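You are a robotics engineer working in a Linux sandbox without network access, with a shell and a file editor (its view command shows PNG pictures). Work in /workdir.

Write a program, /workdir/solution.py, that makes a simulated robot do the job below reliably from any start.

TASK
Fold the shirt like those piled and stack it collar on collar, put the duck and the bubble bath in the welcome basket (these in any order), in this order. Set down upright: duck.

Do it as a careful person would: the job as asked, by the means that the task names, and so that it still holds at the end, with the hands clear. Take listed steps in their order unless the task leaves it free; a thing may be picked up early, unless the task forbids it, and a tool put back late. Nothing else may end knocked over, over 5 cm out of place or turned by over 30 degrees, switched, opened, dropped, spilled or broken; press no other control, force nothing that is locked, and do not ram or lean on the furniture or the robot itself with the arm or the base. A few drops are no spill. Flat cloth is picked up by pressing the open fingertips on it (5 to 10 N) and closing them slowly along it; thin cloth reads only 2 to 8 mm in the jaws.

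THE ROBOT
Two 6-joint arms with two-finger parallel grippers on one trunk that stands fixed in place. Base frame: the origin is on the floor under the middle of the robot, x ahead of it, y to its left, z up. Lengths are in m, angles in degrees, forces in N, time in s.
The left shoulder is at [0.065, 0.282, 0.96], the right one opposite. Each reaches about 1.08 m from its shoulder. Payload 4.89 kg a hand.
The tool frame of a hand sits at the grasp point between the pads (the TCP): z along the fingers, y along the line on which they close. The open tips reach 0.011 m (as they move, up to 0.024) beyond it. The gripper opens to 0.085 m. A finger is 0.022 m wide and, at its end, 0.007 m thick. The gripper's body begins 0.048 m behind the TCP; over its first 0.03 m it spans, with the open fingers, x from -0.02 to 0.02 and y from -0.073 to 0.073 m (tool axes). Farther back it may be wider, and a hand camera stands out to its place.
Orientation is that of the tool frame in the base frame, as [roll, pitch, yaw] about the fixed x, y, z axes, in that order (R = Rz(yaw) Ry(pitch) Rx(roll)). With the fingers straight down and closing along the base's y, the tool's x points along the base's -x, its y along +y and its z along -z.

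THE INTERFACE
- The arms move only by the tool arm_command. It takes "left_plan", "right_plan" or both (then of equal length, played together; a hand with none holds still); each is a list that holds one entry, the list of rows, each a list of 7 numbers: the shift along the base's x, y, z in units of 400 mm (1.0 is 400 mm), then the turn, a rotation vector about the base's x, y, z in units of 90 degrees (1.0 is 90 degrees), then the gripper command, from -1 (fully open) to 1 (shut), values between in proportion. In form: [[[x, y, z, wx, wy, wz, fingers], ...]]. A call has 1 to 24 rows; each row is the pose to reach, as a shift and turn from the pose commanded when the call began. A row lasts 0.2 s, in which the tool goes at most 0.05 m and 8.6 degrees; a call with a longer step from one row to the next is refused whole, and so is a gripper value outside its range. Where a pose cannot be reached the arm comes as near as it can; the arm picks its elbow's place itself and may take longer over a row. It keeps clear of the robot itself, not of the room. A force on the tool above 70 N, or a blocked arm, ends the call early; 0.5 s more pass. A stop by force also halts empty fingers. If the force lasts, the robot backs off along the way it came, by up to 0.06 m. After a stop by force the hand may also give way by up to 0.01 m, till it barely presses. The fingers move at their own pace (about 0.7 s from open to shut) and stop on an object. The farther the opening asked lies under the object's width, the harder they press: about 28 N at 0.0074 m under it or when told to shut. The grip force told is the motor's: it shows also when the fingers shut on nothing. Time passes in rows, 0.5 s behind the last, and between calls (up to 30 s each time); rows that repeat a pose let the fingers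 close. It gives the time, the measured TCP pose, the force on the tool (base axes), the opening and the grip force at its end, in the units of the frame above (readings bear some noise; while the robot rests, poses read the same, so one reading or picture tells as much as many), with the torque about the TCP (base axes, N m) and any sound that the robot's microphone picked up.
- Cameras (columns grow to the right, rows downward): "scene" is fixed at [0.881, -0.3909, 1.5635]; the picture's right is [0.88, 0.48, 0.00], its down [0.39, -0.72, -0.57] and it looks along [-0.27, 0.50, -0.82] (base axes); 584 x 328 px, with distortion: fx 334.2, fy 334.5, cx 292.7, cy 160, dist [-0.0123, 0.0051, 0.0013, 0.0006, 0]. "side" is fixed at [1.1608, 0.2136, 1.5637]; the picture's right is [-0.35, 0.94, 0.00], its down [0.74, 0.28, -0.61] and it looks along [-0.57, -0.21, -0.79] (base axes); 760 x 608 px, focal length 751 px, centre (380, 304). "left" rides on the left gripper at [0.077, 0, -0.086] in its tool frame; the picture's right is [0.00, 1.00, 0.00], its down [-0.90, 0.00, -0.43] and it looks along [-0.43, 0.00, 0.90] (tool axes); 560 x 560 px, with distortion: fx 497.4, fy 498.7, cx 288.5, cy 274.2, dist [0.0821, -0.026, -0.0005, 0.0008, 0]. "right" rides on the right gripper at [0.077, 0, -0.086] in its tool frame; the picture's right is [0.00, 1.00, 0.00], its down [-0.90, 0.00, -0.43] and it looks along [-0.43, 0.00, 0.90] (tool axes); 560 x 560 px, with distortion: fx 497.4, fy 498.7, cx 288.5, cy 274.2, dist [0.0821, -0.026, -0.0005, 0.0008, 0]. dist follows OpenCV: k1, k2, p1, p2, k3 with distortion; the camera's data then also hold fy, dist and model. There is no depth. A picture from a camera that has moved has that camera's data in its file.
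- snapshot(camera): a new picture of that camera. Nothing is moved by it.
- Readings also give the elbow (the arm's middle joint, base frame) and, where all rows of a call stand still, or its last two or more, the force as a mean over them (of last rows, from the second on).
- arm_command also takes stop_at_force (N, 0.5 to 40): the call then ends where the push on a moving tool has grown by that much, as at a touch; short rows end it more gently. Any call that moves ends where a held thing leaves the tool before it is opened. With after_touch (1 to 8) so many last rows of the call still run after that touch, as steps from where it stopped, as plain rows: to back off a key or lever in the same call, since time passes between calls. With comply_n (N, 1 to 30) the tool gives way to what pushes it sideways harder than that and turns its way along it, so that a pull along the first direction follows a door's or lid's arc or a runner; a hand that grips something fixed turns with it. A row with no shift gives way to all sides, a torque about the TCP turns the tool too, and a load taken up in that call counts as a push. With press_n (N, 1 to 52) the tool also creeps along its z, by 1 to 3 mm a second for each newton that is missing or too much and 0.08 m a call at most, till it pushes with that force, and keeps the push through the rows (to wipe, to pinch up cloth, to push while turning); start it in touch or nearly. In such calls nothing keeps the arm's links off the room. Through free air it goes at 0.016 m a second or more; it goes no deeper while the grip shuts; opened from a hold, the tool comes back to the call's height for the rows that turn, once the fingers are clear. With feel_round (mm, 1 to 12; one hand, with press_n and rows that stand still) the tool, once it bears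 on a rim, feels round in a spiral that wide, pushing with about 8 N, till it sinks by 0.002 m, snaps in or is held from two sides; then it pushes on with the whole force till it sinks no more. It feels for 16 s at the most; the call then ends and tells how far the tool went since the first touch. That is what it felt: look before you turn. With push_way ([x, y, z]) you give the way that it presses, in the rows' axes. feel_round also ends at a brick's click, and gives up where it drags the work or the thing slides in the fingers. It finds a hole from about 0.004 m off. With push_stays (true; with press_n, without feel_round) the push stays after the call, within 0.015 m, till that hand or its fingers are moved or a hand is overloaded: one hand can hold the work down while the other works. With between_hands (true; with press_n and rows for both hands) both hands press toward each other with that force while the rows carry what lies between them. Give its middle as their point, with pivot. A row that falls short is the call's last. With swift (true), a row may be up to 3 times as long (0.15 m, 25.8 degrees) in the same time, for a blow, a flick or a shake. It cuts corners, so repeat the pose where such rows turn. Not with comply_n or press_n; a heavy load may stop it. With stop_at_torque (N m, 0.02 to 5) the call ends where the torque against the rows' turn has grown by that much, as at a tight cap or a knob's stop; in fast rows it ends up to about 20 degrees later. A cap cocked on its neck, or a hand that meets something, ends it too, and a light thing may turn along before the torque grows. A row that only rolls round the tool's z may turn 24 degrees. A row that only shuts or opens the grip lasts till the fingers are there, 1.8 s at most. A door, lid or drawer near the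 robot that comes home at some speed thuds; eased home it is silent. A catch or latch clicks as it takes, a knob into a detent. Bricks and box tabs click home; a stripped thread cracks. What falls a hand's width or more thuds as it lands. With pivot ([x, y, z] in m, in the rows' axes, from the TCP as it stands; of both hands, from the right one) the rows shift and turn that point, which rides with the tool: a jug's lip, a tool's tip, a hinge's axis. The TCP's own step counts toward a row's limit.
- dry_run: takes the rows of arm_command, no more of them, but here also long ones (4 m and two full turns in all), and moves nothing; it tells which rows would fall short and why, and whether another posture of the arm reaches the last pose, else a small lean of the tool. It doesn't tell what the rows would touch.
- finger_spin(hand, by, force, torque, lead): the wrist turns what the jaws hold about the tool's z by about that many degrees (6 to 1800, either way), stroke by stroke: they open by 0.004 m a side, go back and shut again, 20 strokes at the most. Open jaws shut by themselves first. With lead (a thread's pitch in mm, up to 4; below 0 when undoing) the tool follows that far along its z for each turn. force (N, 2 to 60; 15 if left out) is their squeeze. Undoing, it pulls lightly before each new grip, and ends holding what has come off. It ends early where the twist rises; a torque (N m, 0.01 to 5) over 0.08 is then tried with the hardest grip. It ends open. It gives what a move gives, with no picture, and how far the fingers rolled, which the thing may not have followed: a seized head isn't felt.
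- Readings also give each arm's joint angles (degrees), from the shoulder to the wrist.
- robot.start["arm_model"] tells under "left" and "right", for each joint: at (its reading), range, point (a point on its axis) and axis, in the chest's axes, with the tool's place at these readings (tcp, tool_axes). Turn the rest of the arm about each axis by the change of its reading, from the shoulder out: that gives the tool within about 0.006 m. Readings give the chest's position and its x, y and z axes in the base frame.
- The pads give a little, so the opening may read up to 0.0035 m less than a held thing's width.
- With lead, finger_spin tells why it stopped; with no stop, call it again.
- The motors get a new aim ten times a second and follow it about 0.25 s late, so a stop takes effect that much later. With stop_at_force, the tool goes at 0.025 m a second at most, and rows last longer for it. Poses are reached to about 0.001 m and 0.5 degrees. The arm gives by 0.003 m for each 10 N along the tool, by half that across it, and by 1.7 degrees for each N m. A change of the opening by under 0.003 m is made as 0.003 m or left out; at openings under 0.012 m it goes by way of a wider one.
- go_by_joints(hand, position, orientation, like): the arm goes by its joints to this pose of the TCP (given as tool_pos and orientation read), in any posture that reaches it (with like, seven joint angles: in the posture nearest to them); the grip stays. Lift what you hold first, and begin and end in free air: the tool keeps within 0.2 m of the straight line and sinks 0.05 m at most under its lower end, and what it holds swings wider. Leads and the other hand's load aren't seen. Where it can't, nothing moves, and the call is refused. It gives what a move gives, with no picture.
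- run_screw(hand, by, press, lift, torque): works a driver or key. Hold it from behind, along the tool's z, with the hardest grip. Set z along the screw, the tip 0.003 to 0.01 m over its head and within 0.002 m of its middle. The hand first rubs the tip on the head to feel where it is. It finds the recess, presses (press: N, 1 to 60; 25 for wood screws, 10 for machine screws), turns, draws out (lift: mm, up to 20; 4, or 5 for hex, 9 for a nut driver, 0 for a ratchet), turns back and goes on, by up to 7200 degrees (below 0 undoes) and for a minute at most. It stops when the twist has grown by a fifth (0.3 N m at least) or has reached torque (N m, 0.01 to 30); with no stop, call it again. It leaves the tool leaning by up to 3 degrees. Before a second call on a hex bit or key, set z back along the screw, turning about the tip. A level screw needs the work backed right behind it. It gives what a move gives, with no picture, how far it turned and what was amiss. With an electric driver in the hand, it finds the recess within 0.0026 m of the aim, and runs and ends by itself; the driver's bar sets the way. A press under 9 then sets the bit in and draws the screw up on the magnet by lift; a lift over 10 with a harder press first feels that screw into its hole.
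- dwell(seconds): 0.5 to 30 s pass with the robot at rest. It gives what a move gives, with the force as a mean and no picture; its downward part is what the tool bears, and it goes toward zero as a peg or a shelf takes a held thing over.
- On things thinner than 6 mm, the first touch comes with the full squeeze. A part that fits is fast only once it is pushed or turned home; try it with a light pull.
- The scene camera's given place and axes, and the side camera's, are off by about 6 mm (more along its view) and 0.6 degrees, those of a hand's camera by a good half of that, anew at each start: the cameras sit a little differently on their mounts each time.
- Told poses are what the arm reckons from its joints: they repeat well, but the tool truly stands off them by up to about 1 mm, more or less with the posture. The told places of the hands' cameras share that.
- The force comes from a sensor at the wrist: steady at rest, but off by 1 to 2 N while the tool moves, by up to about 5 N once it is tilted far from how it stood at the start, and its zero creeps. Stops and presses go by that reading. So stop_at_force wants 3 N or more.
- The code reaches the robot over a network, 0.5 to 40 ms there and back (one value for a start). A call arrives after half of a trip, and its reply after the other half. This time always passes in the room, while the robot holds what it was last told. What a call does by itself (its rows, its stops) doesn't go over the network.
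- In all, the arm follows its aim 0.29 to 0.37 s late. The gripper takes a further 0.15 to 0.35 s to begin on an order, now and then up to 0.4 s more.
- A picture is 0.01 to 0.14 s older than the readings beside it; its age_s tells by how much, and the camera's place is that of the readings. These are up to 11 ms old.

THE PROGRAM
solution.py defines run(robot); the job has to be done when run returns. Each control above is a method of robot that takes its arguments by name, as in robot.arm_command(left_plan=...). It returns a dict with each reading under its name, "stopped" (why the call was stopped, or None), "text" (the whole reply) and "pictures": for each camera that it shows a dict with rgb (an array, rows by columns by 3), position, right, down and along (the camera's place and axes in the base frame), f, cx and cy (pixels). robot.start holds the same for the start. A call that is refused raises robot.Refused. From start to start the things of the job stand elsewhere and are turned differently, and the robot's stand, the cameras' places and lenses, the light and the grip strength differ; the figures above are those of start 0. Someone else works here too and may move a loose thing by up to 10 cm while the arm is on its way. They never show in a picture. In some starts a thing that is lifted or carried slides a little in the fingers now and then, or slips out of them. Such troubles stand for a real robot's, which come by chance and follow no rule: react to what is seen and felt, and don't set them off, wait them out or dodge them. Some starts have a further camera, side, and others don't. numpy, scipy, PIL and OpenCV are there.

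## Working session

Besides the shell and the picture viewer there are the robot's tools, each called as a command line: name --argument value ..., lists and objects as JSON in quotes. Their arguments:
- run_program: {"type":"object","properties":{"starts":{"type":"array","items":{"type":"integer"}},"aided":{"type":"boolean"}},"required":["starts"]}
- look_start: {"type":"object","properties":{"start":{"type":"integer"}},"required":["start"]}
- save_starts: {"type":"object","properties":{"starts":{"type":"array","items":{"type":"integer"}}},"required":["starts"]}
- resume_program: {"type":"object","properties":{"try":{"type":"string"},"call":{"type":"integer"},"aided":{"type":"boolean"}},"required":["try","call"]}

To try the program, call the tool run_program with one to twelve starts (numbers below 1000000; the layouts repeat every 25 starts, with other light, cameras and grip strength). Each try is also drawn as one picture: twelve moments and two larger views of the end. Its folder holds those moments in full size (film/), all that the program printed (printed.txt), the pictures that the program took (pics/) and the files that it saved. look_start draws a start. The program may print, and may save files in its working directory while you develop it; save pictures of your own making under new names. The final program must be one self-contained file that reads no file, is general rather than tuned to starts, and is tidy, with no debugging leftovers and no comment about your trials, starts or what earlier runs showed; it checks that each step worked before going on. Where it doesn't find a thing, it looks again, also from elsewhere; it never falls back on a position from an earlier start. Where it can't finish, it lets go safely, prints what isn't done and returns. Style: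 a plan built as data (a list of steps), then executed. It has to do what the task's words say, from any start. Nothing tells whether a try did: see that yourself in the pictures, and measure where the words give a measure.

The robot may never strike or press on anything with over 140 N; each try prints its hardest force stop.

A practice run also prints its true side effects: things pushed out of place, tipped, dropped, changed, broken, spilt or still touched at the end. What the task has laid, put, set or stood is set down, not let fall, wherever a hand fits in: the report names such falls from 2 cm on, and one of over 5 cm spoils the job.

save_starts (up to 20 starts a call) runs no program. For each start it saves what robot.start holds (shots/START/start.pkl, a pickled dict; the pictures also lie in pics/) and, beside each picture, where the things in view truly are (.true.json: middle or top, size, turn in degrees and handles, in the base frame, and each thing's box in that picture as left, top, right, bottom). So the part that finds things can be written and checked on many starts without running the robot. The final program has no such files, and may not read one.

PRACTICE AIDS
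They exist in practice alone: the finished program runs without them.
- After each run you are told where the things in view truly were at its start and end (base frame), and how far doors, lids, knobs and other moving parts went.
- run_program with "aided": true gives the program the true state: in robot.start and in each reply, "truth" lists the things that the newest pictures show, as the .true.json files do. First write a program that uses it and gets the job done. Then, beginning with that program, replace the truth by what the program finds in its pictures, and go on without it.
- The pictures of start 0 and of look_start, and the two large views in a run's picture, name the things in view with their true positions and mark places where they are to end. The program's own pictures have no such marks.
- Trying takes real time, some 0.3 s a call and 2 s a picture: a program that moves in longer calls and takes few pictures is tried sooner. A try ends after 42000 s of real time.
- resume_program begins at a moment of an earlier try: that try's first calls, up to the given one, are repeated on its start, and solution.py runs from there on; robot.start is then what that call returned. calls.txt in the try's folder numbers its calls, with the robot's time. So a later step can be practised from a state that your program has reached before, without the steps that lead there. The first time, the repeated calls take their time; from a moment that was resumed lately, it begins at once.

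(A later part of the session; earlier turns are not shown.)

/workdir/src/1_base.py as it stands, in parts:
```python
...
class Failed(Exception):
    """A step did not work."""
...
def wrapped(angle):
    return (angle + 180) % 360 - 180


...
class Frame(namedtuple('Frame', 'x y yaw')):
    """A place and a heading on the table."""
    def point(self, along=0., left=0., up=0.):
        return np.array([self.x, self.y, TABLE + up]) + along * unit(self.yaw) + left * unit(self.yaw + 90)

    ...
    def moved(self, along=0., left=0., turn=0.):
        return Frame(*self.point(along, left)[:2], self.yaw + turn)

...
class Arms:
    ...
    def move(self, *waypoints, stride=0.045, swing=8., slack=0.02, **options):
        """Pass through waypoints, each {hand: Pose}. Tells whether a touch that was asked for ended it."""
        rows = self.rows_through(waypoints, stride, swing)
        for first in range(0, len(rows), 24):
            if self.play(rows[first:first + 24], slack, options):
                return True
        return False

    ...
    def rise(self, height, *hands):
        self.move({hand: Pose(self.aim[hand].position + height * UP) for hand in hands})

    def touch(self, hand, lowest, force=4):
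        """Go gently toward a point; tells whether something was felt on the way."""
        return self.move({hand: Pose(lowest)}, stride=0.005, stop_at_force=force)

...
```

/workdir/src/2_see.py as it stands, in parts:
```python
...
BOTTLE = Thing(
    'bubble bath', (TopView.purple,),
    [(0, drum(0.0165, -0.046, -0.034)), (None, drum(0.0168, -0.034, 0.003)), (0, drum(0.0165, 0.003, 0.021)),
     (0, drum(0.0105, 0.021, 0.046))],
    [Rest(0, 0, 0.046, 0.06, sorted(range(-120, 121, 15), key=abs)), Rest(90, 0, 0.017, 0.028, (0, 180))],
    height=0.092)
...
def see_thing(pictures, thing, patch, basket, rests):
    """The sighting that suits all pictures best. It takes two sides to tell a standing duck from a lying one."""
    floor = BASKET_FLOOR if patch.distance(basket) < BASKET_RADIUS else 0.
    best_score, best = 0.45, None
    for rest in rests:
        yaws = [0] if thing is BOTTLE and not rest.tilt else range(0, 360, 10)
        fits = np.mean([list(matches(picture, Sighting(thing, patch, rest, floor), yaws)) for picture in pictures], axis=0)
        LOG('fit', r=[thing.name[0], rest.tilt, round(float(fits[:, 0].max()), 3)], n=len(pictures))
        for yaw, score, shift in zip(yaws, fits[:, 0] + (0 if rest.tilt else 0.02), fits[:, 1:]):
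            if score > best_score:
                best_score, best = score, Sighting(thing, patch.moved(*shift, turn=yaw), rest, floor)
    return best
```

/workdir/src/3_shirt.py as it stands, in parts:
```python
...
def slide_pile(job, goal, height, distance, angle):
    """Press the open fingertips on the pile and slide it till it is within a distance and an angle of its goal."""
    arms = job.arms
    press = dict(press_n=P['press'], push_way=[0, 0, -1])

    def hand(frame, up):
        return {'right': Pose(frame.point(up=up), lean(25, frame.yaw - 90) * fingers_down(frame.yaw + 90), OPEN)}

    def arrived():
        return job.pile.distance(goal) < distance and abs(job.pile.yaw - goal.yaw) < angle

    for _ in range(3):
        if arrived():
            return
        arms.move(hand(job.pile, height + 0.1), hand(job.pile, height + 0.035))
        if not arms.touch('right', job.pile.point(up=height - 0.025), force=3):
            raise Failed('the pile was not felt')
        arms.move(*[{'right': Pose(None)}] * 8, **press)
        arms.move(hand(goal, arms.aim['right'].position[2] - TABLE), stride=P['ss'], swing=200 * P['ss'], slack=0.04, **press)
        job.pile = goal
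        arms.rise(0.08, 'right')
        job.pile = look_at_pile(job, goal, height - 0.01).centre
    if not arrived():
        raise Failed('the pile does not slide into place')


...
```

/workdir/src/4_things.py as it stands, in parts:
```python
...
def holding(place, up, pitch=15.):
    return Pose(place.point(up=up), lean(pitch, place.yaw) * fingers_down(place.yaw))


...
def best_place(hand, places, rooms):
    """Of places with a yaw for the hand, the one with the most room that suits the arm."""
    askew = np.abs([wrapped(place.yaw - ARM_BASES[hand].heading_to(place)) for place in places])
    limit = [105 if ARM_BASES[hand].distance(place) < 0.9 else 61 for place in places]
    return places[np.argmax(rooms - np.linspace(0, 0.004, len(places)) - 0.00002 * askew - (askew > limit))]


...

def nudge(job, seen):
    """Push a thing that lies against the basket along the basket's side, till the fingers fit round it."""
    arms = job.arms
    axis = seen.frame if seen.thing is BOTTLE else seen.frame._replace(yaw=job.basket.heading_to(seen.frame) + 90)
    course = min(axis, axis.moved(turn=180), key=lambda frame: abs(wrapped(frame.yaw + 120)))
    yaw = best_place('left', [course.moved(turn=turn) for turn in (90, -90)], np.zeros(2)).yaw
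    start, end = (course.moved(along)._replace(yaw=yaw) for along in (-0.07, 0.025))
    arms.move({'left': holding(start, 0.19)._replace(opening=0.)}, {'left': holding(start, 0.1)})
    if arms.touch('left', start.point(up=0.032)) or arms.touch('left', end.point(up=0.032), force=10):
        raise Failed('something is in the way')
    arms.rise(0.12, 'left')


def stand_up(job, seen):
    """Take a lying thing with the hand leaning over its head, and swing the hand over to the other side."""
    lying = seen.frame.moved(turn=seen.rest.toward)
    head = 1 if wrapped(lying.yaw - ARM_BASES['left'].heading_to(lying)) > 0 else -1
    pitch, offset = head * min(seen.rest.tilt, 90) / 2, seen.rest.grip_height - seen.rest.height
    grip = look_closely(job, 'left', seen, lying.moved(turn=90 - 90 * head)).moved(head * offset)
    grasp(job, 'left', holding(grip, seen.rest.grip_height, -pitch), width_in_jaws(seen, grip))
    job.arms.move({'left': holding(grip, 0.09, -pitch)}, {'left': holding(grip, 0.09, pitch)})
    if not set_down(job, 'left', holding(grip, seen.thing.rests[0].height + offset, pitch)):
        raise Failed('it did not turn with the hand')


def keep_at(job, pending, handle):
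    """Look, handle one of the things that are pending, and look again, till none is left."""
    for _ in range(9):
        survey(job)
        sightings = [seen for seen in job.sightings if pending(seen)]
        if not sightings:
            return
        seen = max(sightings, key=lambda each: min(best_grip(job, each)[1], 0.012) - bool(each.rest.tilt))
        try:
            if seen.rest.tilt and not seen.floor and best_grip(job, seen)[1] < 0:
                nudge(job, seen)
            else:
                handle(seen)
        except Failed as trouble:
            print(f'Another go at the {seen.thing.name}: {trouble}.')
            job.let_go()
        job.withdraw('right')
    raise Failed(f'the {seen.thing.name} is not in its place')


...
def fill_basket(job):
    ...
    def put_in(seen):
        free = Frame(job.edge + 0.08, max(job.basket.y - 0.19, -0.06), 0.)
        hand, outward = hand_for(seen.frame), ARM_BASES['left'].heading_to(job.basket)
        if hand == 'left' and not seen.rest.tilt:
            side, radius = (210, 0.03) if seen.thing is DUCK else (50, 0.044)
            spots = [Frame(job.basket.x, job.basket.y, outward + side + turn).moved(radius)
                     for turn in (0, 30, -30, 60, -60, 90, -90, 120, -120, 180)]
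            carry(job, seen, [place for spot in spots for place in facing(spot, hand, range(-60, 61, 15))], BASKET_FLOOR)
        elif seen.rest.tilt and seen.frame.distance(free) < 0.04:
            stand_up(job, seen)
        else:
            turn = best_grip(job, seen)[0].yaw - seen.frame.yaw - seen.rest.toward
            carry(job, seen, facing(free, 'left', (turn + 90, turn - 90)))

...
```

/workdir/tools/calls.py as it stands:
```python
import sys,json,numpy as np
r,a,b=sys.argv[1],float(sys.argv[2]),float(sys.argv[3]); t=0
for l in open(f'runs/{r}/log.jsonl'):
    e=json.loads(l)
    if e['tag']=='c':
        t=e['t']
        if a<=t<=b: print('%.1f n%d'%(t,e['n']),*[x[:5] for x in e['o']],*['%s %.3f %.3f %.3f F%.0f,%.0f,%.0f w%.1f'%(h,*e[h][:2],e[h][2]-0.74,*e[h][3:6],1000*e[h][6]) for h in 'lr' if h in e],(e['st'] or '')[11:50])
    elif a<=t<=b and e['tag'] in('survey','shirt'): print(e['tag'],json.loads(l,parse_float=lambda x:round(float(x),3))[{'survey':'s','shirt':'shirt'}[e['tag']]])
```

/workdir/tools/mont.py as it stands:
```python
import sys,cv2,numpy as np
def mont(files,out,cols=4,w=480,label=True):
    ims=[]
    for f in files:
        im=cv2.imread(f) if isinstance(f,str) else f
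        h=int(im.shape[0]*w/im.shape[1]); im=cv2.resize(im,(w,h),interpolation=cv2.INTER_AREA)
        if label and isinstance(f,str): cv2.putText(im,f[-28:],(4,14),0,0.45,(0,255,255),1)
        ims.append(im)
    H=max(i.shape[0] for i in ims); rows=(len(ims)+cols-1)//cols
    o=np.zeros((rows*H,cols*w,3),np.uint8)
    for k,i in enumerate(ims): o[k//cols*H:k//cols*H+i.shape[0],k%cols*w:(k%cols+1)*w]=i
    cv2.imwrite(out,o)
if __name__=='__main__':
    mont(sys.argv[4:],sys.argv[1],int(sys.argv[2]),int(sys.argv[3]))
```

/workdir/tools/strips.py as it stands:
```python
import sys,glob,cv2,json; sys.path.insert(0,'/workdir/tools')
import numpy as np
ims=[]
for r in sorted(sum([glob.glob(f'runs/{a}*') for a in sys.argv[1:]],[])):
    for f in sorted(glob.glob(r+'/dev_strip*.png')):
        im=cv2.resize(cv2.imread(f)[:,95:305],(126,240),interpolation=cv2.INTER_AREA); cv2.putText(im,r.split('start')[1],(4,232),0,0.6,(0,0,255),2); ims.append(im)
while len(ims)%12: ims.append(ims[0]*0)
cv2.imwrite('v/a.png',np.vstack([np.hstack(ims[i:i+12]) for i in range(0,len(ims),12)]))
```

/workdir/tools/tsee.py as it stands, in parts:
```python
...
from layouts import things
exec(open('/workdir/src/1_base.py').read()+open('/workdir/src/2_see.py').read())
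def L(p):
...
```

```bash
cd /workdir && python3 tools/calls.py 033_start3138 129 142 | cut -c1-100; python3 tools/calls.py 033_start3127 165 190 | cut -c1-100; python3 tools/calls.py 033_start3140 143 156 | cut -c1-100
```

```text
131.1 n10 l 0.900 0.016 0.195 F-0,0,-1 w42.9 
133.6 n1 l 0.899 0.016 0.200 F-2,-0,-1 w0.0 
134.5 n1 r 0.500 -0.250 0.341 F0,1,0 w83.1 
137.5 n11 l 0.699 0.019 0.410 F-0,-0,0 w85.0 
138.4 n1 l 0.699 0.019 0.410 F-0,-0,-1 w85.0 
139.4 n1 l 0.699 0.019 0.410 F-0,0,-1 w85.0 
165.1 n7 l 0.873 -0.102 0.200 F0,1,-1 w85.3 
survey [[[0.914, 0.043, 300.0], 0, 0.007], [[0.911, -0.156, 130.0], 90, 0.0]]
169.7 n13 l 0.502 0.300 0.339 F-0,1,-0 w85.3 
172.6 n10 r 0.911 -0.155 0.190 F-0,0,-0 w70.0 
174.0 n3 r 0.917 -0.154 0.088 F-1,0,0 w55.3 
177.2 n13 stop_ r 0.917 -0.155 0.028 F-1,1,0 w55.3 
179.2 n1 r 0.917 -0.155 0.028 F-0,0,-0 w32.5 
182.8 n15 r 0.731 -0.061 0.048 F-0,0,-1 w32.5 
184.7 n7 stop_ r 0.731 -0.060 0.028 F-0,-1,1 w32.5 row 7 (right hand): the force on the to
186.1 n1 r 0.731 -0.060 0.028 F-0,-1,0 w50.5 
187.4 n3 r 0.731 -0.060 0.148 F0,-0,-0 w50.5 
189.6 n8 r 0.499 -0.250 0.339 F-0,0,-0 w85.3 
143.6 n1 l 0.722 0.022 0.030 F1,1,3 w57.0 
146.4 n11 l 0.722 0.022 0.091 F1,-2,-2 w57.0 
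149.8 n16 stop_ l 0.722 0.023 0.033 F0,-2,0 w57.0 row 14 (left hand): the force on the to
151.1 n1 l 0.722 0.023 0.033 F0,-2,-0 w75.5 
152.4 n3 l 0.722 0.023 0.153 F1,-2,-1 w75.5 
153.3 n1 r 0.500 -0.250 0.341 F1,0,-0 w85.1 
155.6 n8 l 0.695 0.174 0.410 F0,-0,0 w85.1 
```

```bash
cd /workdir && python3 - <<'E'
s=open('src/4_things.py').read()
def sub(a,b):
    global s
    assert a in s, a
    s=s.replace(a,b)
i,j=s.index("def nudge"),s.index("def stand_up")
s=s[:i]+'''def nudge(job, seen):
    """Push the bottle that lies against the basket lengthwise, till the fingers fit round it."""
    arms = job.arms
    course = min(seen.frame, seen.frame.moved(turn=180), key=lambda frame: abs(wrapped(frame.yaw + 110)))
    yaw = best_place('left', [course.moved(turn=turn) for turn in (90, -90)], np.zeros(2)).yaw
    start, end = (course.moved(along)._replace(yaw=yaw) for along in (-0.07, 0.04))
    arms.move({'left': holding(start, 0.19)._replace(opening=0.)}, {'left': holding(start, 0.1)}, slack=0.06)
    if arms.touch('left', start.point(up=0.032)) or arms.touch('left', end.point(up=0.032), force=10):
        raise Failed('something is in the way')
    arms.rise(0.12, 'left')


'''+s[j:]
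sub("if seen.rest.tilt and not seen.floor and best_grip","if seen.thing is BOTTLE and seen.rest.tilt and best_grip")
sub("pitch, offset = head * min(seen.rest.tilt, 90) / 2,","pitch, offset = 45 * head,")
sub("free = Frame(job.edge + 0.08, max(job.basket.y - 0.19, -0.06), 0.)","free = Frame(job.edge + 0.095, max(job.basket.y - 0.2, -0.075), 0.)")
open('src/4_things.py','w').write(s)
s=open('src/2_see.py').read()
sub("fits[:, 0] + (0 if rest.tilt else 0.02)","fits[:, 0]")
sub("""        for yaw, score, shift in zip(yaws, fits[:, 0], fits[:, 1:]):
""","""        for yaw, (score, *shift) in zip(yaws, fits):
""")
open('src/2_see.py','w').write(s)
E
python3 - <<'E'
import json,glob,numpy as np
M=[]
for r in glob.glob('/workdir/runs/033*'):
    fits=[]
    for l in open(r+'/log.jsonl'):
        e=json.loads(l)
        if e['tag']=='fit' and e['n']>1 and e['r'][0]=='d': fits.append(e['r'][2])
        if e['tag']=='survey':
            d=fits[-6:]; fits=[]; M.append(round(100*(d[0]-max(d[1:]))))
print(sorted(M))
E
```

```text
[-15, -15, -14, -14, -14, -13, -13, -12, -12, -11, -11, -10, -10, -10, -10, -9, -9, -8, -6, -4, -4, -4, -4, -4, -4, -3, -3, -3, -3, -3, -3, -3, -2, -2, -2, -1, -1, 3, 3, 3, 4, 4, 4, 4, 4, 4, 5, 6, 7, 7, 7, 7, 7, 7, 7, 7, 7, 7, 7, 7, 7, 7, 7, 7, 8, 8, 8, 8, 8, 8, 8, 8, 8, 8, 8, 8, 9, 9, 9, 9]
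```

```bash
cd /workdir && grep '"stack"' runs/030_start3002/log.jsonl | python3 -c "
import sys,json
for l in sys.stdin:
    e=json.loads(l); print(e['seen'],e['slabs'],e['shirt'][0])"; grep -E " 15[3-7]\.[0-9]" runs/030_start3002/calls.txt;  grep '"pile"' runs/030_start3002/log.jsonl | cut -c1-260
```

```text
[0.7204899269206293, -0.46557538969316675, 32.5, 0.19659107821071656, 0.19329807989382813] [[0.718, -0.457, 32.0], [0.725, -0.461, 29.0]] {'name': 'blue sleep shirt', 'centre': [0.709, -0.466, 0.795], 'corners': [[0.734, -0.347, 0.796], [0.599, -0.44, 0.789], [0.687, -0.575, 0.807], [0.828, -0.508, 0.793]], 'top_z': 0.819, 'own_corners': [[0.758, -0.369, 0.786], [0.796, -0.456, 0.79], [0.757, -0.441, 0.79], [0.76, -0.47, 0.806]], 'lies_open': 0.28, 'neck': [0.791, -0.41, 0.783]}
[0.8127721029508834, -0.6815161480276155, -6.5, 0.19941524394016075, 0.20346111941732] [[0.818, -0.67, -3.0], [0.823, -0.677, -6.0]] {'name': 'blue sleep shirt', 'centre': [0.803, -0.678, 0.793], 'corners': [[0.731, -0.589, 0.794], [0.715, -0.75, 0.804], [0.868, -0.789, 0.791], [0.897, -0.596, 0.794]], 'top_z': 0.817, 'own_corners': [[0.901, -0.628, 0.783], [0.876, -0.728, 0.791], [0.853, -0.695, 0.785], [0.838, -0.716, 0.806]], 'lies_open': 0.29, 'neck': [0.901, -0.69, 0.782]}
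89 153.2 s arm_command
90 153.2 s snapshot
91 153.3 s snapshot
92 157.6 s arm_command
{"tag": "pile", "seen": [0.8134176878053199, -0.6875578321508372, -10.5, 0.19, 0.17400000000000002], "slabs": [[0.813, -0.687, -11.0], [0.816, -0.695, -13.0]], "shirt": [{"name": "blue sleep shirt", "centre": [0.864, -0.228, 0.746], "corners": [[1.055, -0.168,
{"tag": "pile", "seen": [0.7218733243673777, -0.4603513377326341, 29.5, 0.19241718010314504, 0.1756717245222486], "slabs": [[0.721, -0.459, 30.0], [0.728, -0.462, 27.0]], "shirt": [{"name": "blue sleep shirt", "centre": [0.864, -0.228, 0.746], "corners": [[1.0
{"tag": "pile", "seen": [0.7203379819620782, -0.4583845557386347, 33.0, 0.193, 0.175], "slabs": [[0.718, -0.457, 32.0], [0.725, -0.461, 29.0]], "shirt": [{"name": "blue sleep shirt", "centre": [0.864, -0.228, 0.746], "corners": [[1.055, -0.168, 0.744], [0.663,
```

```bash
cd /workdir && cat > tools/cmp.py <<'E'
import sys,glob,json,re,numpy as np
def loc(F,p): d=np.array(p[:2])-F[:2]; c,s=np.cos(np.radians(F[2])),np.sin(np.radians(F[2])); return np.array([c*d[0]+s*d[1],-s*d[0]+c*d[1]])*1000
fmt=lambda v:'%d,%d'%tuple(np.round(v))
for r in sorted(sum([glob.glob(f'runs/{a}*') for a in sys.argv[1:]],[])):
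    Lg=[json.loads(l) for l in open(r+'/log.jsonl')]; o=[r[5:].replace('_start',':'),str(Lg[0]['v']).replace("'",'').replace(' ','').replace('0.0','.').replace('only:[0,2,3,4,5]','')[:40]]
    o+=['s%.0f'%(1000*e['seen'][4]) for e in Lg if e['tag']=='strip']
    for e in Lg:
        if e['tag']=='stack' and e['slabs'] and e['shirt']:
            F=e['slabs'][0]; t=e['shirt'][0]; C=sorted([loc(F,c) for c in t['corners']],key=lambda c:(c[0]<0,c[1]<0))
            o+=['| %.0fx%.0f'%(1000*e['seen'][3],1000*e['seen'][4]),*map(fmt,C),'n'+fmt(loc(F,t['neck'])),'t%.0f'%(1000*t['top_z']-780)]
    print(*o)
E
python3 tools/cmp.py 030
```

```text
030:1012 {} s184 | 203x186 81,100 91,-70 -92,86 -95,-81 n89,16 t36 | 206x186 84,91 93,-78 -88,81 -87,-87 n97,8 t39
030:2011 {} s170 | 199x180 75,91 94,-79 -96,74 -93,-86 n89,-4 t41 | 208x180 78,86 93,-84 -95,72 -94,-84 n93,-7 t43
030:3001 {} s182 | 200x189 70,100 87,-79 -97,81 -91,-91 n88,11 t38 | 207x189 72,93 84,-87 -94,76 -93,-93 n87,4 t42
030:3002 {} s179 | 197x193 72,85 66,-102 -92,77 -89,-84 n87,1 t39 | 199x203 75,78 56,-116 -91,76 -99,-85 n84,-16 t37
030:3003 {} s172 | 194x187 77,87 77,-91 -90,78 -94,-82 n83,6 t39 | 201x192 80,79 75,-96 -87,79 -95,-82 n87,-2 t39
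030:3006 {} s176 | 201x181 82,88 71,-90 -94,84 -98,-81 n88,5 t37 | 206x187 82,84 71,-92 -95,80 -98,-83 n89,1 t37
030:3009 {} s175 | 198x182 83,91 82,-81 -91,87 -103,-76 n88,6 t39 | 206x183 84,88 82,-84 -89,84 -103,-75 n91,2 t39
030:3013 {} s183 | 206x188 84,92 88,-74 -95,84 -86,-86 n91,7 t37 | 211x189 85,86 85,-78 -95,84 -96,-76 n91,1 t39
030:3015 {} s184 | 201x194 72,99 87,-88 -93,84 -95,-92 n92,-5 t44 | 207x193 74,95 87,-91 -92,84 -96,-92 n94,-9 t45
030:3016 {} s184 | 199x207 69,103 81,-91 -87,85 -88,-89 n89,1 t40 | 209x207 68,103 87,-85 -88,81 -88,-89 n90,1 t40
030:3021 {} s180 | 199x181 87,80 81,-88 -94,74 -94,-88 n87,7 t37 | 205x185 88,76 79,-92 -94,72 -95,-88 n90,3 t41
030:3024 {} s171 | 183x183 71,94 80,-83 -83,79 -86,-81 n75,0 t44 | 191x183 77,85 78,-93 -83,71 -92,-82 n85,-9 t44
```

```bash
cd /workdir && python3 - <<'E'
K={}
S=[3151,3176,3201,3170,3195,3220,3173,3198,3223,3166,3191,3216]
for i,s in enumerate(S):
    v=[dict(ss=0.04),dict(press=13),dict(ss=0.04,press=13)][i%3]
    K[s]=dict(only=[0,2,3,4,5],**v,**(dict(offL=0.082,hT=0.195) if i%2 else dict(offL=0.083,hT=0.19)))
open('keyed.txt','w').write(repr(K)); print(S)
E
grep -n "swing=200" src/3_shirt.py; sed -i "s/swing=200 \* P\['ss'\]/swing=min(8, 200 * P['ss'])/" src/3_shirt.py; cat src/*.py > solution.py; python3 -c "import solution"
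```

```text
[3151, 3176, 3201, 3170, 3195, 3220, 3173, 3198, 3223, 3166, 3191, 3216]
132:        arms.move(hand(goal, arms.aim['right'].position[2] - TABLE), stride=P['ss'], swing=200 * P['ss'], slack=0.04, **press)
```

run_program --starts '[3151,3176,3201,3170,3195,3220,3173,3198,3223,3166,3191,3216]' --aided true

```text
start 3151: the program ran to its end; ended at 114 s after 63 calls; force stops 0; side effects: none; picture: runs/034_start3151/film.png
truly, at the start (base frame, m): blue sleep shirt middle [0.895, -0.335, 0.742], its own corners (two of the hem, then the upper outer ends) [[0.685, -0.191, 0.742], [0.695, -0.492, 0.743], [1.004, -0.561, 0.743], [0.988, -0.101, 0.743]], the middle of its top edge [1.075, -0.329, 0.742], 100% lying open; duck middle [0.736, 0.114, 0.767], turned -62.0 degrees; welcome basket top [0.9, 0.065, 0.747], turned 0.0 degrees; bubble bath middle [0.719, 0.004, 0.786], turned 97.0 degrees
truly, at the end (base frame, m): blue sleep shirt middle [0.778, -0.652, 0.793], its own corners (two of the hem, then the upper outer ends) [[0.852, -0.592, 0.784], [0.868, -0.686, 0.788], [0.83, -0.665, 0.787], [0.828, -0.679, 0.799]], the middle of its top edge [0.877, -0.627, 0.782], 28% lying open; duck middle [0.736, 0.114, 0.767], turned -62.0 degrees; welcome basket top [0.9, 0.065, 0.747], turned 0.0 degrees; bubble bath middle [0.719, 0.004, 0.786], turned 97.0 degrees
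The shirt is on its pile; the duck and the bubble bath stand in the basket.

start 3176: the program ran to its end; ended at 115 s after 60 calls; force stops 0; side effects: none; picture: runs/034_start3176/film.png
truly, at the start (base frame, m): blue sleep shirt middle [0.895, -0.335, 0.742], its own corners (two of the hem, then the upper outer ends) [[0.685, -0.191, 0.742], [0.695, -0.492, 0.743], [1.004, -0.561, 0.743], [0.988, -0.101, 0.743]], the middle of its top edge [1.075, -0.329, 0.742], 100% lying open; duck middle [0.736, 0.114, 0.767], turned -62.0 degrees; welcome basket top [0.9, 0.065, 0.747], turned 0.0 degrees; bubble bath middle [0.719, 0.004, 0.786], turned 97.0 degrees
truly, at the end (base frame, m): blue sleep shirt middle [0.777, -0.654, 0.793], its own corners (two of the hem, then the upper outer ends) [[0.835, -0.613, 0.79], [0.855, -0.686, 0.79], [0.833, -0.647, 0.787], [0.823, -0.673, 0.794]], the middle of its top edge [0.877, -0.627, 0.782], 30% lying open; duck middle [0.736, 0.114, 0.767], turned -62.0 degrees; welcome basket top [0.9, 0.065, 0.747], turned 0.0 degrees; bubble bath middle [0.719, 0.004, 0.786], turned 97.0 degrees
Could not slide the stack back to its place: stopped in row 2 (right hand): the held thing left the tool; the commanded pose is now the measured one.
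The shirt is on its pile; the duck and the bubble bath stand in the basket.

start 3201: the program ran to its end; ended at 110 s after 61 calls; force stops 0; side effects: none; picture: runs/034_start3201/film.png
truly, at the start (base frame, m): blue sleep shirt middle [0.895, -0.335, 0.742], its own corners (two of the hem, then the upper outer ends) [[0.685, -0.191, 0.742], [0.695, -0.492, 0.743], [1.004, -0.561, 0.743], [0.988, -0.101, 0.743]], the middle of its top edge [1.075, -0.329, 0.742], 100% lying open; duck middle [0.736, 0.114, 0.767], turned -62.0 degrees; welcome basket top [0.9, 0.065, 0.747], turned 0.0 degrees; bubble bath middle [0.719, 0.004, 0.786], turned 97.0 degrees
truly, at the end (base frame, m): blue sleep shirt middle [0.777, -0.652, 0.794], its own corners (two of the hem, then the upper outer ends) [[0.842, -0.614, 0.785], [0.856, -0.669, 0.787], [0.815, -0.651, 0.785], [0.83, -0.681, 0.798]], the middle of its top edge [0.876, -0.632, 0.782], 28% lying open; duck middle [0.736, 0.114, 0.767], turned -62.0 degrees; welcome basket top [0.9, 0.065, 0.747], turned 0.0 degrees; bubble bath middle [0.719, 0.004, 0.786], turned 97.0 degrees
The shirt is on its pile; the duck and the bubble bath stand in the basket.

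start 3170: the program ran to its end; ended at 119 s after 61 calls; force stops 0; side effects: none; picture: runs/034_start3170/film.png
truly, at the start (base frame, m): blue sleep shirt middle [0.845, -0.335, 0.742], its own corners (two of the hem, then the upper outer ends) [[0.635, -0.191, 0.742], [0.645, -0.492, 0.743], [0.954, -0.561, 0.743], [0.938, -0.101, 0.743]], the middle of its top edge [1.025, -0.329, 0.742], 100% lying open; duck middle [0.663, 0.153, 0.767], turned -59.0 degrees; welcome basket top [0.85, 0.065, 0.747], turned 0.0 degrees; bubble bath middle [0.688, 0.037, 0.786], turned 165.0 degrees; welcome basket middle [0.85, 0.065, 0.775], turned 0.0 degrees; folded blue sleep shirt middle [0.764, -0.682, 0.77], turned -90.0 degrees
truly, at the end (base frame, m): blue sleep shirt middle [0.754, -0.677, 0.796], its own corners (two of the hem, then the upper outer ends) [[0.836, -0.64, 0.783], [0.839, -0.71, 0.789], [0.781, -0.676, 0.786], [0.796, -0.713, 0.807]], the middle of its top edge [0.847, -0.667, 0.782], 26% lying open; duck middle [0.663, 0.153, 0.767], turned -59.0 degrees; welcome basket top [0.85, 0.065, 0.747], turned 0.0 degrees; bubble bath middle [0.688, 0.037, 0.786], turned 165.0 degrees
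The shirt is on its pile; the duck and the bubble bath stand in the basket.

start 3195: the program ran to its end; ended at 119 s after 60 calls; force stops 0; side effects: none; picture: runs/034_start3195/film.png
truly, at the start (base frame, m): blue sleep shirt middle [0.845, -0.335, 0.742], its own corners (two of the hem, then the upper outer ends) [[0.635, -0.191, 0.742], [0.645, -0.492, 0.743], [0.954, -0.561, 0.743], [0.938, -0.101, 0.743]], the middle of its top edge [1.025, -0.329, 0.742], 100% lying open; duck middle [0.663, 0.153, 0.767], turned -59.0 degrees; welcome basket top [0.85, 0.065, 0.747], turned 0.0 degrees; bubble bath middle [0.688, 0.037, 0.786], turned 165.0 degrees; folded blue sleep shirt middle [0.764, -0.682, 0.77], turned -90.0 degrees; welcome basket middle [0.85, 0.065, 0.775], turned 0.0 degrees
truly, at the end (base frame, m): blue sleep shirt middle [0.748, -0.68, 0.793], its own corners (two of the hem, then the upper outer ends) [[0.814, -0.602, 0.787], [0.823, -0.7, 0.788], [0.789, -0.669, 0.786], [0.796, -0.721, 0.796]], the middle of its top edge [0.856, -0.678, 0.782], 29% lying open; duck middle [0.663, 0.153, 0.767], turned -59.0 degrees; welcome basket top [0.85, 0.065, 0.747], turned 0.0 degrees; bubble bath middle [0.688, 0.037, 0.786], turned 165.0 degrees
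Could not slide the stack back to its place: stopped in row 2 (right hand): the held thing left the tool; the commanded pose is now the measured one.
The shirt is on its pile; the duck and the bubble bath stand in the basket.

start 3220: the program ran to its end; ended at 112 s after 60 calls; force stops 0; side effects: none; picture: runs/034_start3220/film.png
truly, at the start (base frame, m): blue sleep shirt middle [0.845, -0.335, 0.742], its own corners (two of the hem, then the upper outer ends) [[0.635, -0.191, 0.742], [0.645, -0.492, 0.743], [0.954, -0.561, 0.743], [0.938, -0.101, 0.743]], the middle of its top edge [1.025, -0.329, 0.742], 100% lying open; duck middle [0.663, 0.153, 0.767], turned -59.0 degrees; welcome basket top [0.85, 0.065, 0.747], turned 0.0 degrees; bubble bath middle [0.688, 0.037, 0.786], turned 165.0 degrees; welcome basket middle [0.85, 0.065, 0.775], turned 0.0 degrees
truly, at the end (base frame, m): blue sleep shirt middle [0.746, -0.679, 0.795], its own corners (two of the hem, then the upper outer ends) [[0.823, -0.644, 0.786], [0.815, -0.716, 0.791], [0.794, -0.681, 0.785], [0.799, -0.709, 0.801]], the middle of its top edge [0.849, -0.674, 0.782], 29% lying open; duck middle [0.663, 0.153, 0.767], turned -59.0 degrees; welcome basket top [0.85, 0.065, 0.747], turned 0.0 degrees; bubble bath middle [0.688, 0.037, 0.786], turned 165.0 degrees
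Could not slide the stack back to its place: stopped in row 2 (right hand): the held thing left the tool; the commanded pose is now the measured one.
The shirt is on its pile; the duck and the bubble bath stand in the basket.

start 3173: the program ran to its end; ended at 115 s after 62 calls; force stops 0; side effects: none; picture: runs/034_start3173/film.png
truly, at the start (base frame, m): blue sleep shirt middle [0.895, -0.285, 0.742], its own corners (two of the hem, then the upper outer ends) [[0.685, -0.141, 0.742], [0.695, -0.442, 0.743], [1.004, -0.511, 0.743], [0.988, -0.051, 0.743]], the middle of its top edge [1.075, -0.279, 0.742], 100% lying open; duck middle [0.725, 0.205, 0.767], turned -166.0 degrees; welcome basket top [0.9, 0.115, 0.747], turned 0.0 degrees; bubble bath middle [0.732, 0.123, 0.786], turned -94.0 degrees; folded blue sleep shirt middle [0.863, -0.636, 0.77], turned -108.0 degrees
truly, at the end (base frame, m): blue sleep shirt middle [0.849, -0.626, 0.794], its own corners (two of the hem, then the upper outer ends) [[0.927, -0.627, 0.785], [0.909, -0.687, 0.79], [0.893, -0.65, 0.786], [0.876, -0.681, 0.798]], the middle of its top edge [0.949, -0.65, 0.782], 28% lying open; duck middle [0.725, 0.205, 0.767], turned -166.0 degrees; welcome basket top [0.9, 0.115, 0.747], turned 0.0 degrees; bubble bath middle [0.732, 0.123, 0.786], turned -94.0 degrees
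The shirt is on its pile; the duck and the bubble bath stand in the basket.

start 3198: the program ran to its end; ended at 118 s after 64 calls; force stops 0; side effects: none; picture: runs/034_start3198/film.png
truly, at the start (base frame, m): blue sleep shirt middle [0.895, -0.285, 0.742], its own corners (two of the hem, then the upper outer ends) [[0.685, -0.141, 0.742], [0.695, -0.442, 0.743], [1.004, -0.511, 0.743], [0.988, -0.051, 0.743]], the middle of its top edge [1.075, -0.279, 0.742], 100% lying open; duck middle [0.725, 0.205, 0.767], turned -166.0 degrees; welcome basket top [0.9, 0.115, 0.747], turned 0.0 degrees; bubble bath middle [0.732, 0.123, 0.786], turned -94.0 degrees; folded blue sleep shirt middle [0.863, -0.636, 0.77], turned -108.0 degrees
truly, at the end (base frame, m): blue sleep shirt middle [0.847, -0.625, 0.793], its own corners (two of the hem, then the upper outer ends) [[0.943, -0.583, 0.785], [0.911, -0.683, 0.789], [0.893, -0.649, 0.786], [0.879, -0.677, 0.797]], the middle of its top edge [0.95, -0.642, 0.782], 29% lying open; duck middle [0.725, 0.205, 0.767], turned -166.0 degrees; welcome basket top [0.9, 0.115, 0.747], turned 0.0 degrees; bubble bath middle [0.732, 0.123, 0.786], turned -94.0 degrees
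Could not slide the pile within reach of both hands: stopped in row 2 (right hand): the held thing left the tool; the commanded pose is now the measured one.
The shirt is on its pile; the duck and the bubble bath stand in the basket.

start 3223: the program ran to its end; ended at 123 s after 69 calls; force stops 0; side effects: none; picture: runs/034_start3223/film.png
truly, at the start (base frame, m): blue sleep shirt middle [0.895, -0.285, 0.742], its own corners (two of the hem, then the upper outer ends) [[0.685, -0.141, 0.742], [0.695, -0.442, 0.743], [1.004, -0.511, 0.743], [0.988, -0.051, 0.743]], the middle of its top edge [1.075, -0.279, 0.742], 100% lying open; duck middle [0.725, 0.205, 0.767], turned -166.0 degrees; welcome basket top [0.9, 0.115, 0.747], turned 0.0 degrees; bubble bath middle [0.732, 0.123, 0.786], turned -94.0 degrees
truly, at the end (base frame, m): blue sleep shirt middle [0.855, -0.628, 0.793], its own corners (two of the hem, then the upper outer ends) [[0.957, -0.609, 0.783], [0.939, -0.684, 0.785], [0.89, -0.649, 0.785], [0.885, -0.67, 0.802]], the middle of its top edge [0.945, -0.652, 0.785], 27% lying open; duck middle [0.725, 0.205, 0.767], turned -166.0 degrees; welcome basket top [0.9, 0.115, 0.747], turned 0.0 degrees; bubble bath middle [0.732, 0.123, 0.786], turned -94.0 degrees
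The shirt is on its pile; the duck and the bubble bath stand in the basket.

start 3166: the program ran to its end; ended at 104 s after 59 calls; force stops 0; side effects: none; picture: runs/034_start3166/film.png
truly, at the start (base frame, m): blue sleep shirt middle [0.895, -0.135, 0.742], its own corners (two of the hem, then the upper outer ends) [[0.685, 0.009, 0.742], [0.695, -0.292, 0.743], [1.004, -0.361, 0.743], [0.988, 0.099, 0.743]], the middle of its top edge [1.075, -0.129, 0.742], 100% lying open; duck middle [0.749, 0.211, 0.767], turned -83.0 degrees; welcome basket top [0.9, 0.265, 0.747], turned 0.0 degrees; bubble bath middle [0.745, 0.371, 0.786], turned -9.0 degrees; welcome basket middle [0.9, 0.265, 0.775], turned 0.0 degrees
truly, at the end (base frame, m): blue sleep shirt middle [0.821, -0.484, 0.794], its own corners (two of the hem, then the upper outer ends) [[0.87, -0.419, 0.789], [0.934, -0.481, 0.79], [0.848, -0.46, 0.786], [0.875, -0.493, 0.802]], the middle of its top edge [0.905, -0.436, 0.782], 28% lying open; duck middle [0.749, 0.211, 0.767], turned -83.0 degrees; welcome basket top [0.9, 0.265, 0.747], turned 0.0 degrees; bubble bath middle [0.745, 0.371, 0.786], turned -9.0 degrees
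The shirt is on its pile; the duck and the bubble bath stand in the basket.

start 3191: the program ran to its end; ended at 104 s after 59 calls; force stops 0; side effects: none; picture: runs/034_start3191/film.png
truly, at the start (base frame, m): blue sleep shirt middle [0.895, -0.135, 0.742], its own corners (two of the hem, then the upper outer ends) [[0.685, 0.009, 0.742], [0.695, -0.292, 0.743], [1.004, -0.361, 0.743], [0.988, 0.099, 0.743]], the middle of its top edge [1.075, -0.129, 0.742], 100% lying open; duck middle [0.749, 0.211, 0.767], turned -83.0 degrees; welcome basket top [0.9, 0.265, 0.747], turned 0.0 degrees; bubble bath middle [0.745, 0.371, 0.786], turned -9.0 degrees; welcome basket middle [0.9, 0.265, 0.775], turned 0.0 degrees
truly, at the end (base frame, m): blue sleep shirt middle [0.813, -0.486, 0.794], its own corners (two of the hem, then the upper outer ends) [[0.872, -0.432, 0.787], [0.9, -0.484, 0.788], [0.867, -0.48, 0.787], [0.871, -0.508, 0.801]], the middle of its top edge [0.902, -0.432, 0.782], 28% lying open; duck middle [0.749, 0.211, 0.767], turned -83.0 degrees; welcome basket top [0.9, 0.265, 0.747], turned 0.0 degrees; bubble bath middle [0.745, 0.371, 0.786], turned -9.0 degrees
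The shirt is on its pile; the duck and the bubble bath stand in the basket.

start 3216: the program ran to its end; ended at 112 s after 59 calls; force stops 0; side effects: none; picture: runs/034_start3216/film.png
truly, at the start (base frame, m): blue sleep shirt middle [0.895, -0.135, 0.742], its own corners (two of the hem, then the upper outer ends) [[0.685, 0.009, 0.742], [0.695, -0.292, 0.743], [1.004, -0.361, 0.743], [0.988, 0.099, 0.743]], the middle of its top edge [1.075, -0.129, 0.742], 100% lying open; duck middle [0.749, 0.211, 0.767], turned -83.0 degrees; welcome basket top [0.9, 0.265, 0.747], turned 0.0 degrees; bubble bath middle [0.745, 0.371, 0.786], turned -9.0 degrees; welcome basket middle [0.9, 0.265, 0.775], turned 0.0 degrees
truly, at the end (base frame, m): blue sleep shirt middle [0.817, -0.485, 0.793], its own corners (two of the hem, then the upper outer ends) [[0.869, -0.415, 0.787], [0.9, -0.483, 0.79], [0.851, -0.468, 0.785], [0.877, -0.49, 0.798]], the middle of its top edge [0.907, -0.431, 0.782], 30% lying open; duck middle [0.749, 0.211, 0.767], turned -83.0 degrees; welcome basket top [0.9, 0.265, 0.747], turned 0.0 degrees; bubble bath middle [0.745, 0.371, 0.786], turned -9.0 degrees
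The shirt is on its pile; the duck and the bubble bath stand in the basket.
```

```bash
cd /workdir && python3 tools/cmp.py 034; python3 tools/rep.py i 034 >/dev/null; python3 tools/calls.py 034_start3176 100 112 | cut -c1-120
```

```text
034:3151 {,ss:.4,offL:.83,hT:0.19} s175 | 208x183 79,91 90,-75 -90,76 -92,-84 n89,8 t36 | 210x186 79,89 88,-74 -91,76 -94,-84 n89,6 t36
034:3166 {,ss:.4,offL:.82,hT:0.195} s172 | 197x195 80,82 73,-96 -89,78 -94,-80 n84,-5 t45 | 200x202 77,82 70,-102 -87,77 -97,-82 n84,-11 t45
034:3170 {,ss:.4,offL:.82,hT:0.195} s173 | 186x182 79,78 84,-79 -88,74 -89,-90 n77,6 t42 | 194x180 79,71 82,-84 -86,73 -93,-89 n82,-7 t38
034:3173 {,ss:.4,offL:.83,hT:0.19} s174 | 205x179 82,88 93,-70 -88,83 -91,-79 n89,5 t36 | 209x178 85,85 95,-71 -88,79 -90,-82 n92,2 t39
034:3176 {,press:13,offL:.82,hT:0.195} s173 | 197x190 78,77 66,-106 -92,81 -102,-78 n80,8 t40
034:3191 {,press:13,offL:.83,hT:0.19} s174 | 202x178 80,88 83,-81 -92,85 -96,-79 n87,5 t34 | 211x181 81,84 85,-84 -92,77 -95,-81 n90,2 t35
034:3195 {,press:13,offL:.83,hT:0.19} s172 | 207x182 83,85 97,-76 -88,75 -94,-85 n96,-9 t36
034:3198 {,press:13,offL:.82,hT:0.195} s177 | 204x201 76,84 82,-82 -98,67 -94,-84 n87,9 t39 | 207x204 81,75 83,-89 -95,68 -98,-83 n88,-4 t43
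034:3201 {,ss:.4,press:13,offL:.83,hT:0.19} s175 | 200x187 85,82 84,-87 -88,82 -97,-81 n90,-3 t37 | 199x194 89,69 79,-99 -83,79 -101,-82 n89,-15 t38
034:3216 {,ss:.4,press:13,offL:.82,hT:0.195} s172 | 193x191 79,91 75,-92 -94,82 -99,-80 n87,5 t38 | 209x208 78,84 75,-102 -89,74 -100,-84 n93,-7 t44
034:3220 {,ss:.4,press:13,offL:.82,hT:0.195} s175 | 200x192 81,82 72,-96 -94,82 -100,-79 n82,-1 t38
034:3223 {,ss:.4,press:13,offL:.83,hT:0.19} s169 | 212x195 114,44 77,-109 -53,82 -96,-65 n95,-35 t38 | 212x200 115,40 73,-114 -52,81 -98,-63 n93,-42 t39
101.6 n18 r 0.709 -0.458 0.092 F0,0,1 w85.1 
103.8 n12 stop_ r 0.709 -0.458 0.060 F-1,-0,3 w85.1 row 9 (right hand): the force on the to
106.0 n8 press push_ r 0.709 -0.458 0.058 F-2,-1,14 w85.5 
108.9 n11 press push_ r 0.786 -0.656 0.057 F-2,5,12 w86.9 
109.8 n2 r 0.786 -0.658 0.132 F-0,-0,1 w85.1 row 2 (right hand): the held thing left
110.8 n2 r 0.786 -0.658 0.200 F0,-0,0 w85.1 
```

View /workdir/v/a.png

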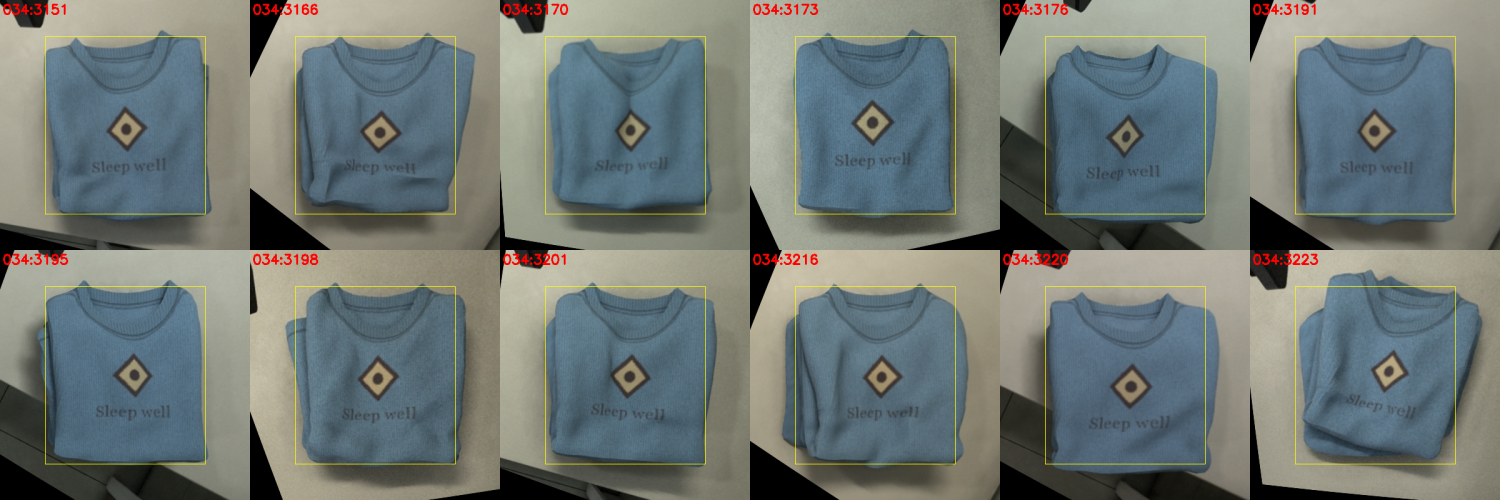

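```bash
cd /workdir && python3 tools/rep.py p 034_start3223; python3 tools/calls.py 034_start3223 44 112 | cut -c1-120;  python3 tools/strips.py 034
```

```text
034:3223 {only:[0,2,3,4,5],ss:.4,press:13,offL:.83,hT (0.863 -0.633 -18)b3,-7 (0.739 -0.436 18)b36,-40 (0.723 -0.433 29)b32,-45 (0.715 -0.425 29)b29,-49 (0.857 -0.619 -12)b28,-48
47.1 n12 r 0.863 -0.633 0.071 F-1,-0,0 w85.2 
48.7 n12 stop_ r 0.863 -0.634 0.055 F-1,0,0 w85.2 row 5 (right hand): the force on the to
51.0 n8 press push_ r 0.863 -0.633 0.048 F-1,1,12 w85.6 
53.1 n7 press push_ r 0.721 -0.435 0.048 F2,-4,12 w86.0 
54.1 n2 r 0.719 -0.433 0.121 F0,1,0 w85.2 
57.8 n15 r 0.704 -0.379 0.308 F-1,0,-0 w85.2 
61.8 n16 r 0.739 -0.436 0.076 F0,0,1 w85.2 
63.6 n12 stop_ r 0.739 -0.437 0.055 F0,0,0 w85.2 row 6 (right hand): the force on the to
65.9 n8 press push_ r 0.739 -0.436 0.048 F-0,0,12 w85.6 
67.0 n2 press push_ r 0.721 -0.434 0.048 F4,0,11 w86.0 
68.0 n2 r 0.719 -0.434 0.123 F0,0,0 w85.2 
71.7 n15 r 0.704 -0.378 0.307 F-1,0,-0 w85.2 
75.7 n16 l 0.842 -0.147 0.117 F1,-1,-0 w84.8 r 0.847 -0.252 0.120 F-0,0,0 w85.2 
77.4 n2 l 0.853 -0.148 0.046 F1,-1,0 w50.0 r 0.857 -0.250 0.049 F-0,0,0 w50.4 
79.3 n9 stop_ l 0.853 -0.148 0.028 F1,-1,3 w50.0 row 7 (left hand): the force on the too
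81.4 n9 stop_ r 0.857 -0.250 0.026 F-0,0,3 w50.4 row 8 (right hand): the force on the to
89.0 n4 press push_ l 0.853 -0.148 0.031 F2,-1,7 w8.0 r 0.858 -0.250 0.029 F1,0,7 w7.6 
94.3 n22 l 0.616 -0.426 0.072 F-0,-4,3 w7.6 r 0.667 -0.517 0.072 F1,0,4 w7.6 
95.8 n1 l 0.616 -0.426 0.071 F0,-4,2 w35.6 r 0.667 -0.517 0.070 F1,0,0 w35.6 
97.7 n6 l 0.594 -0.429 0.215 F-0,-3,1 w35.6 r 0.653 -0.534 0.215 F1,0,-0 w35.6 
101.8 n17 l 0.499 0.300 0.335 F0,-1,-0 w85.2 
105.6 n16 r 0.705 -0.376 0.303 F-1,0,0 w85.2 
109.8 n17 r 0.723 -0.433 0.091 F0,0,0 w85.2 
112.0 n12 stop_ r 0.723 -0.433 0.061 F0,0,3 w85.2 row 8 (right hand): the force on the to
```

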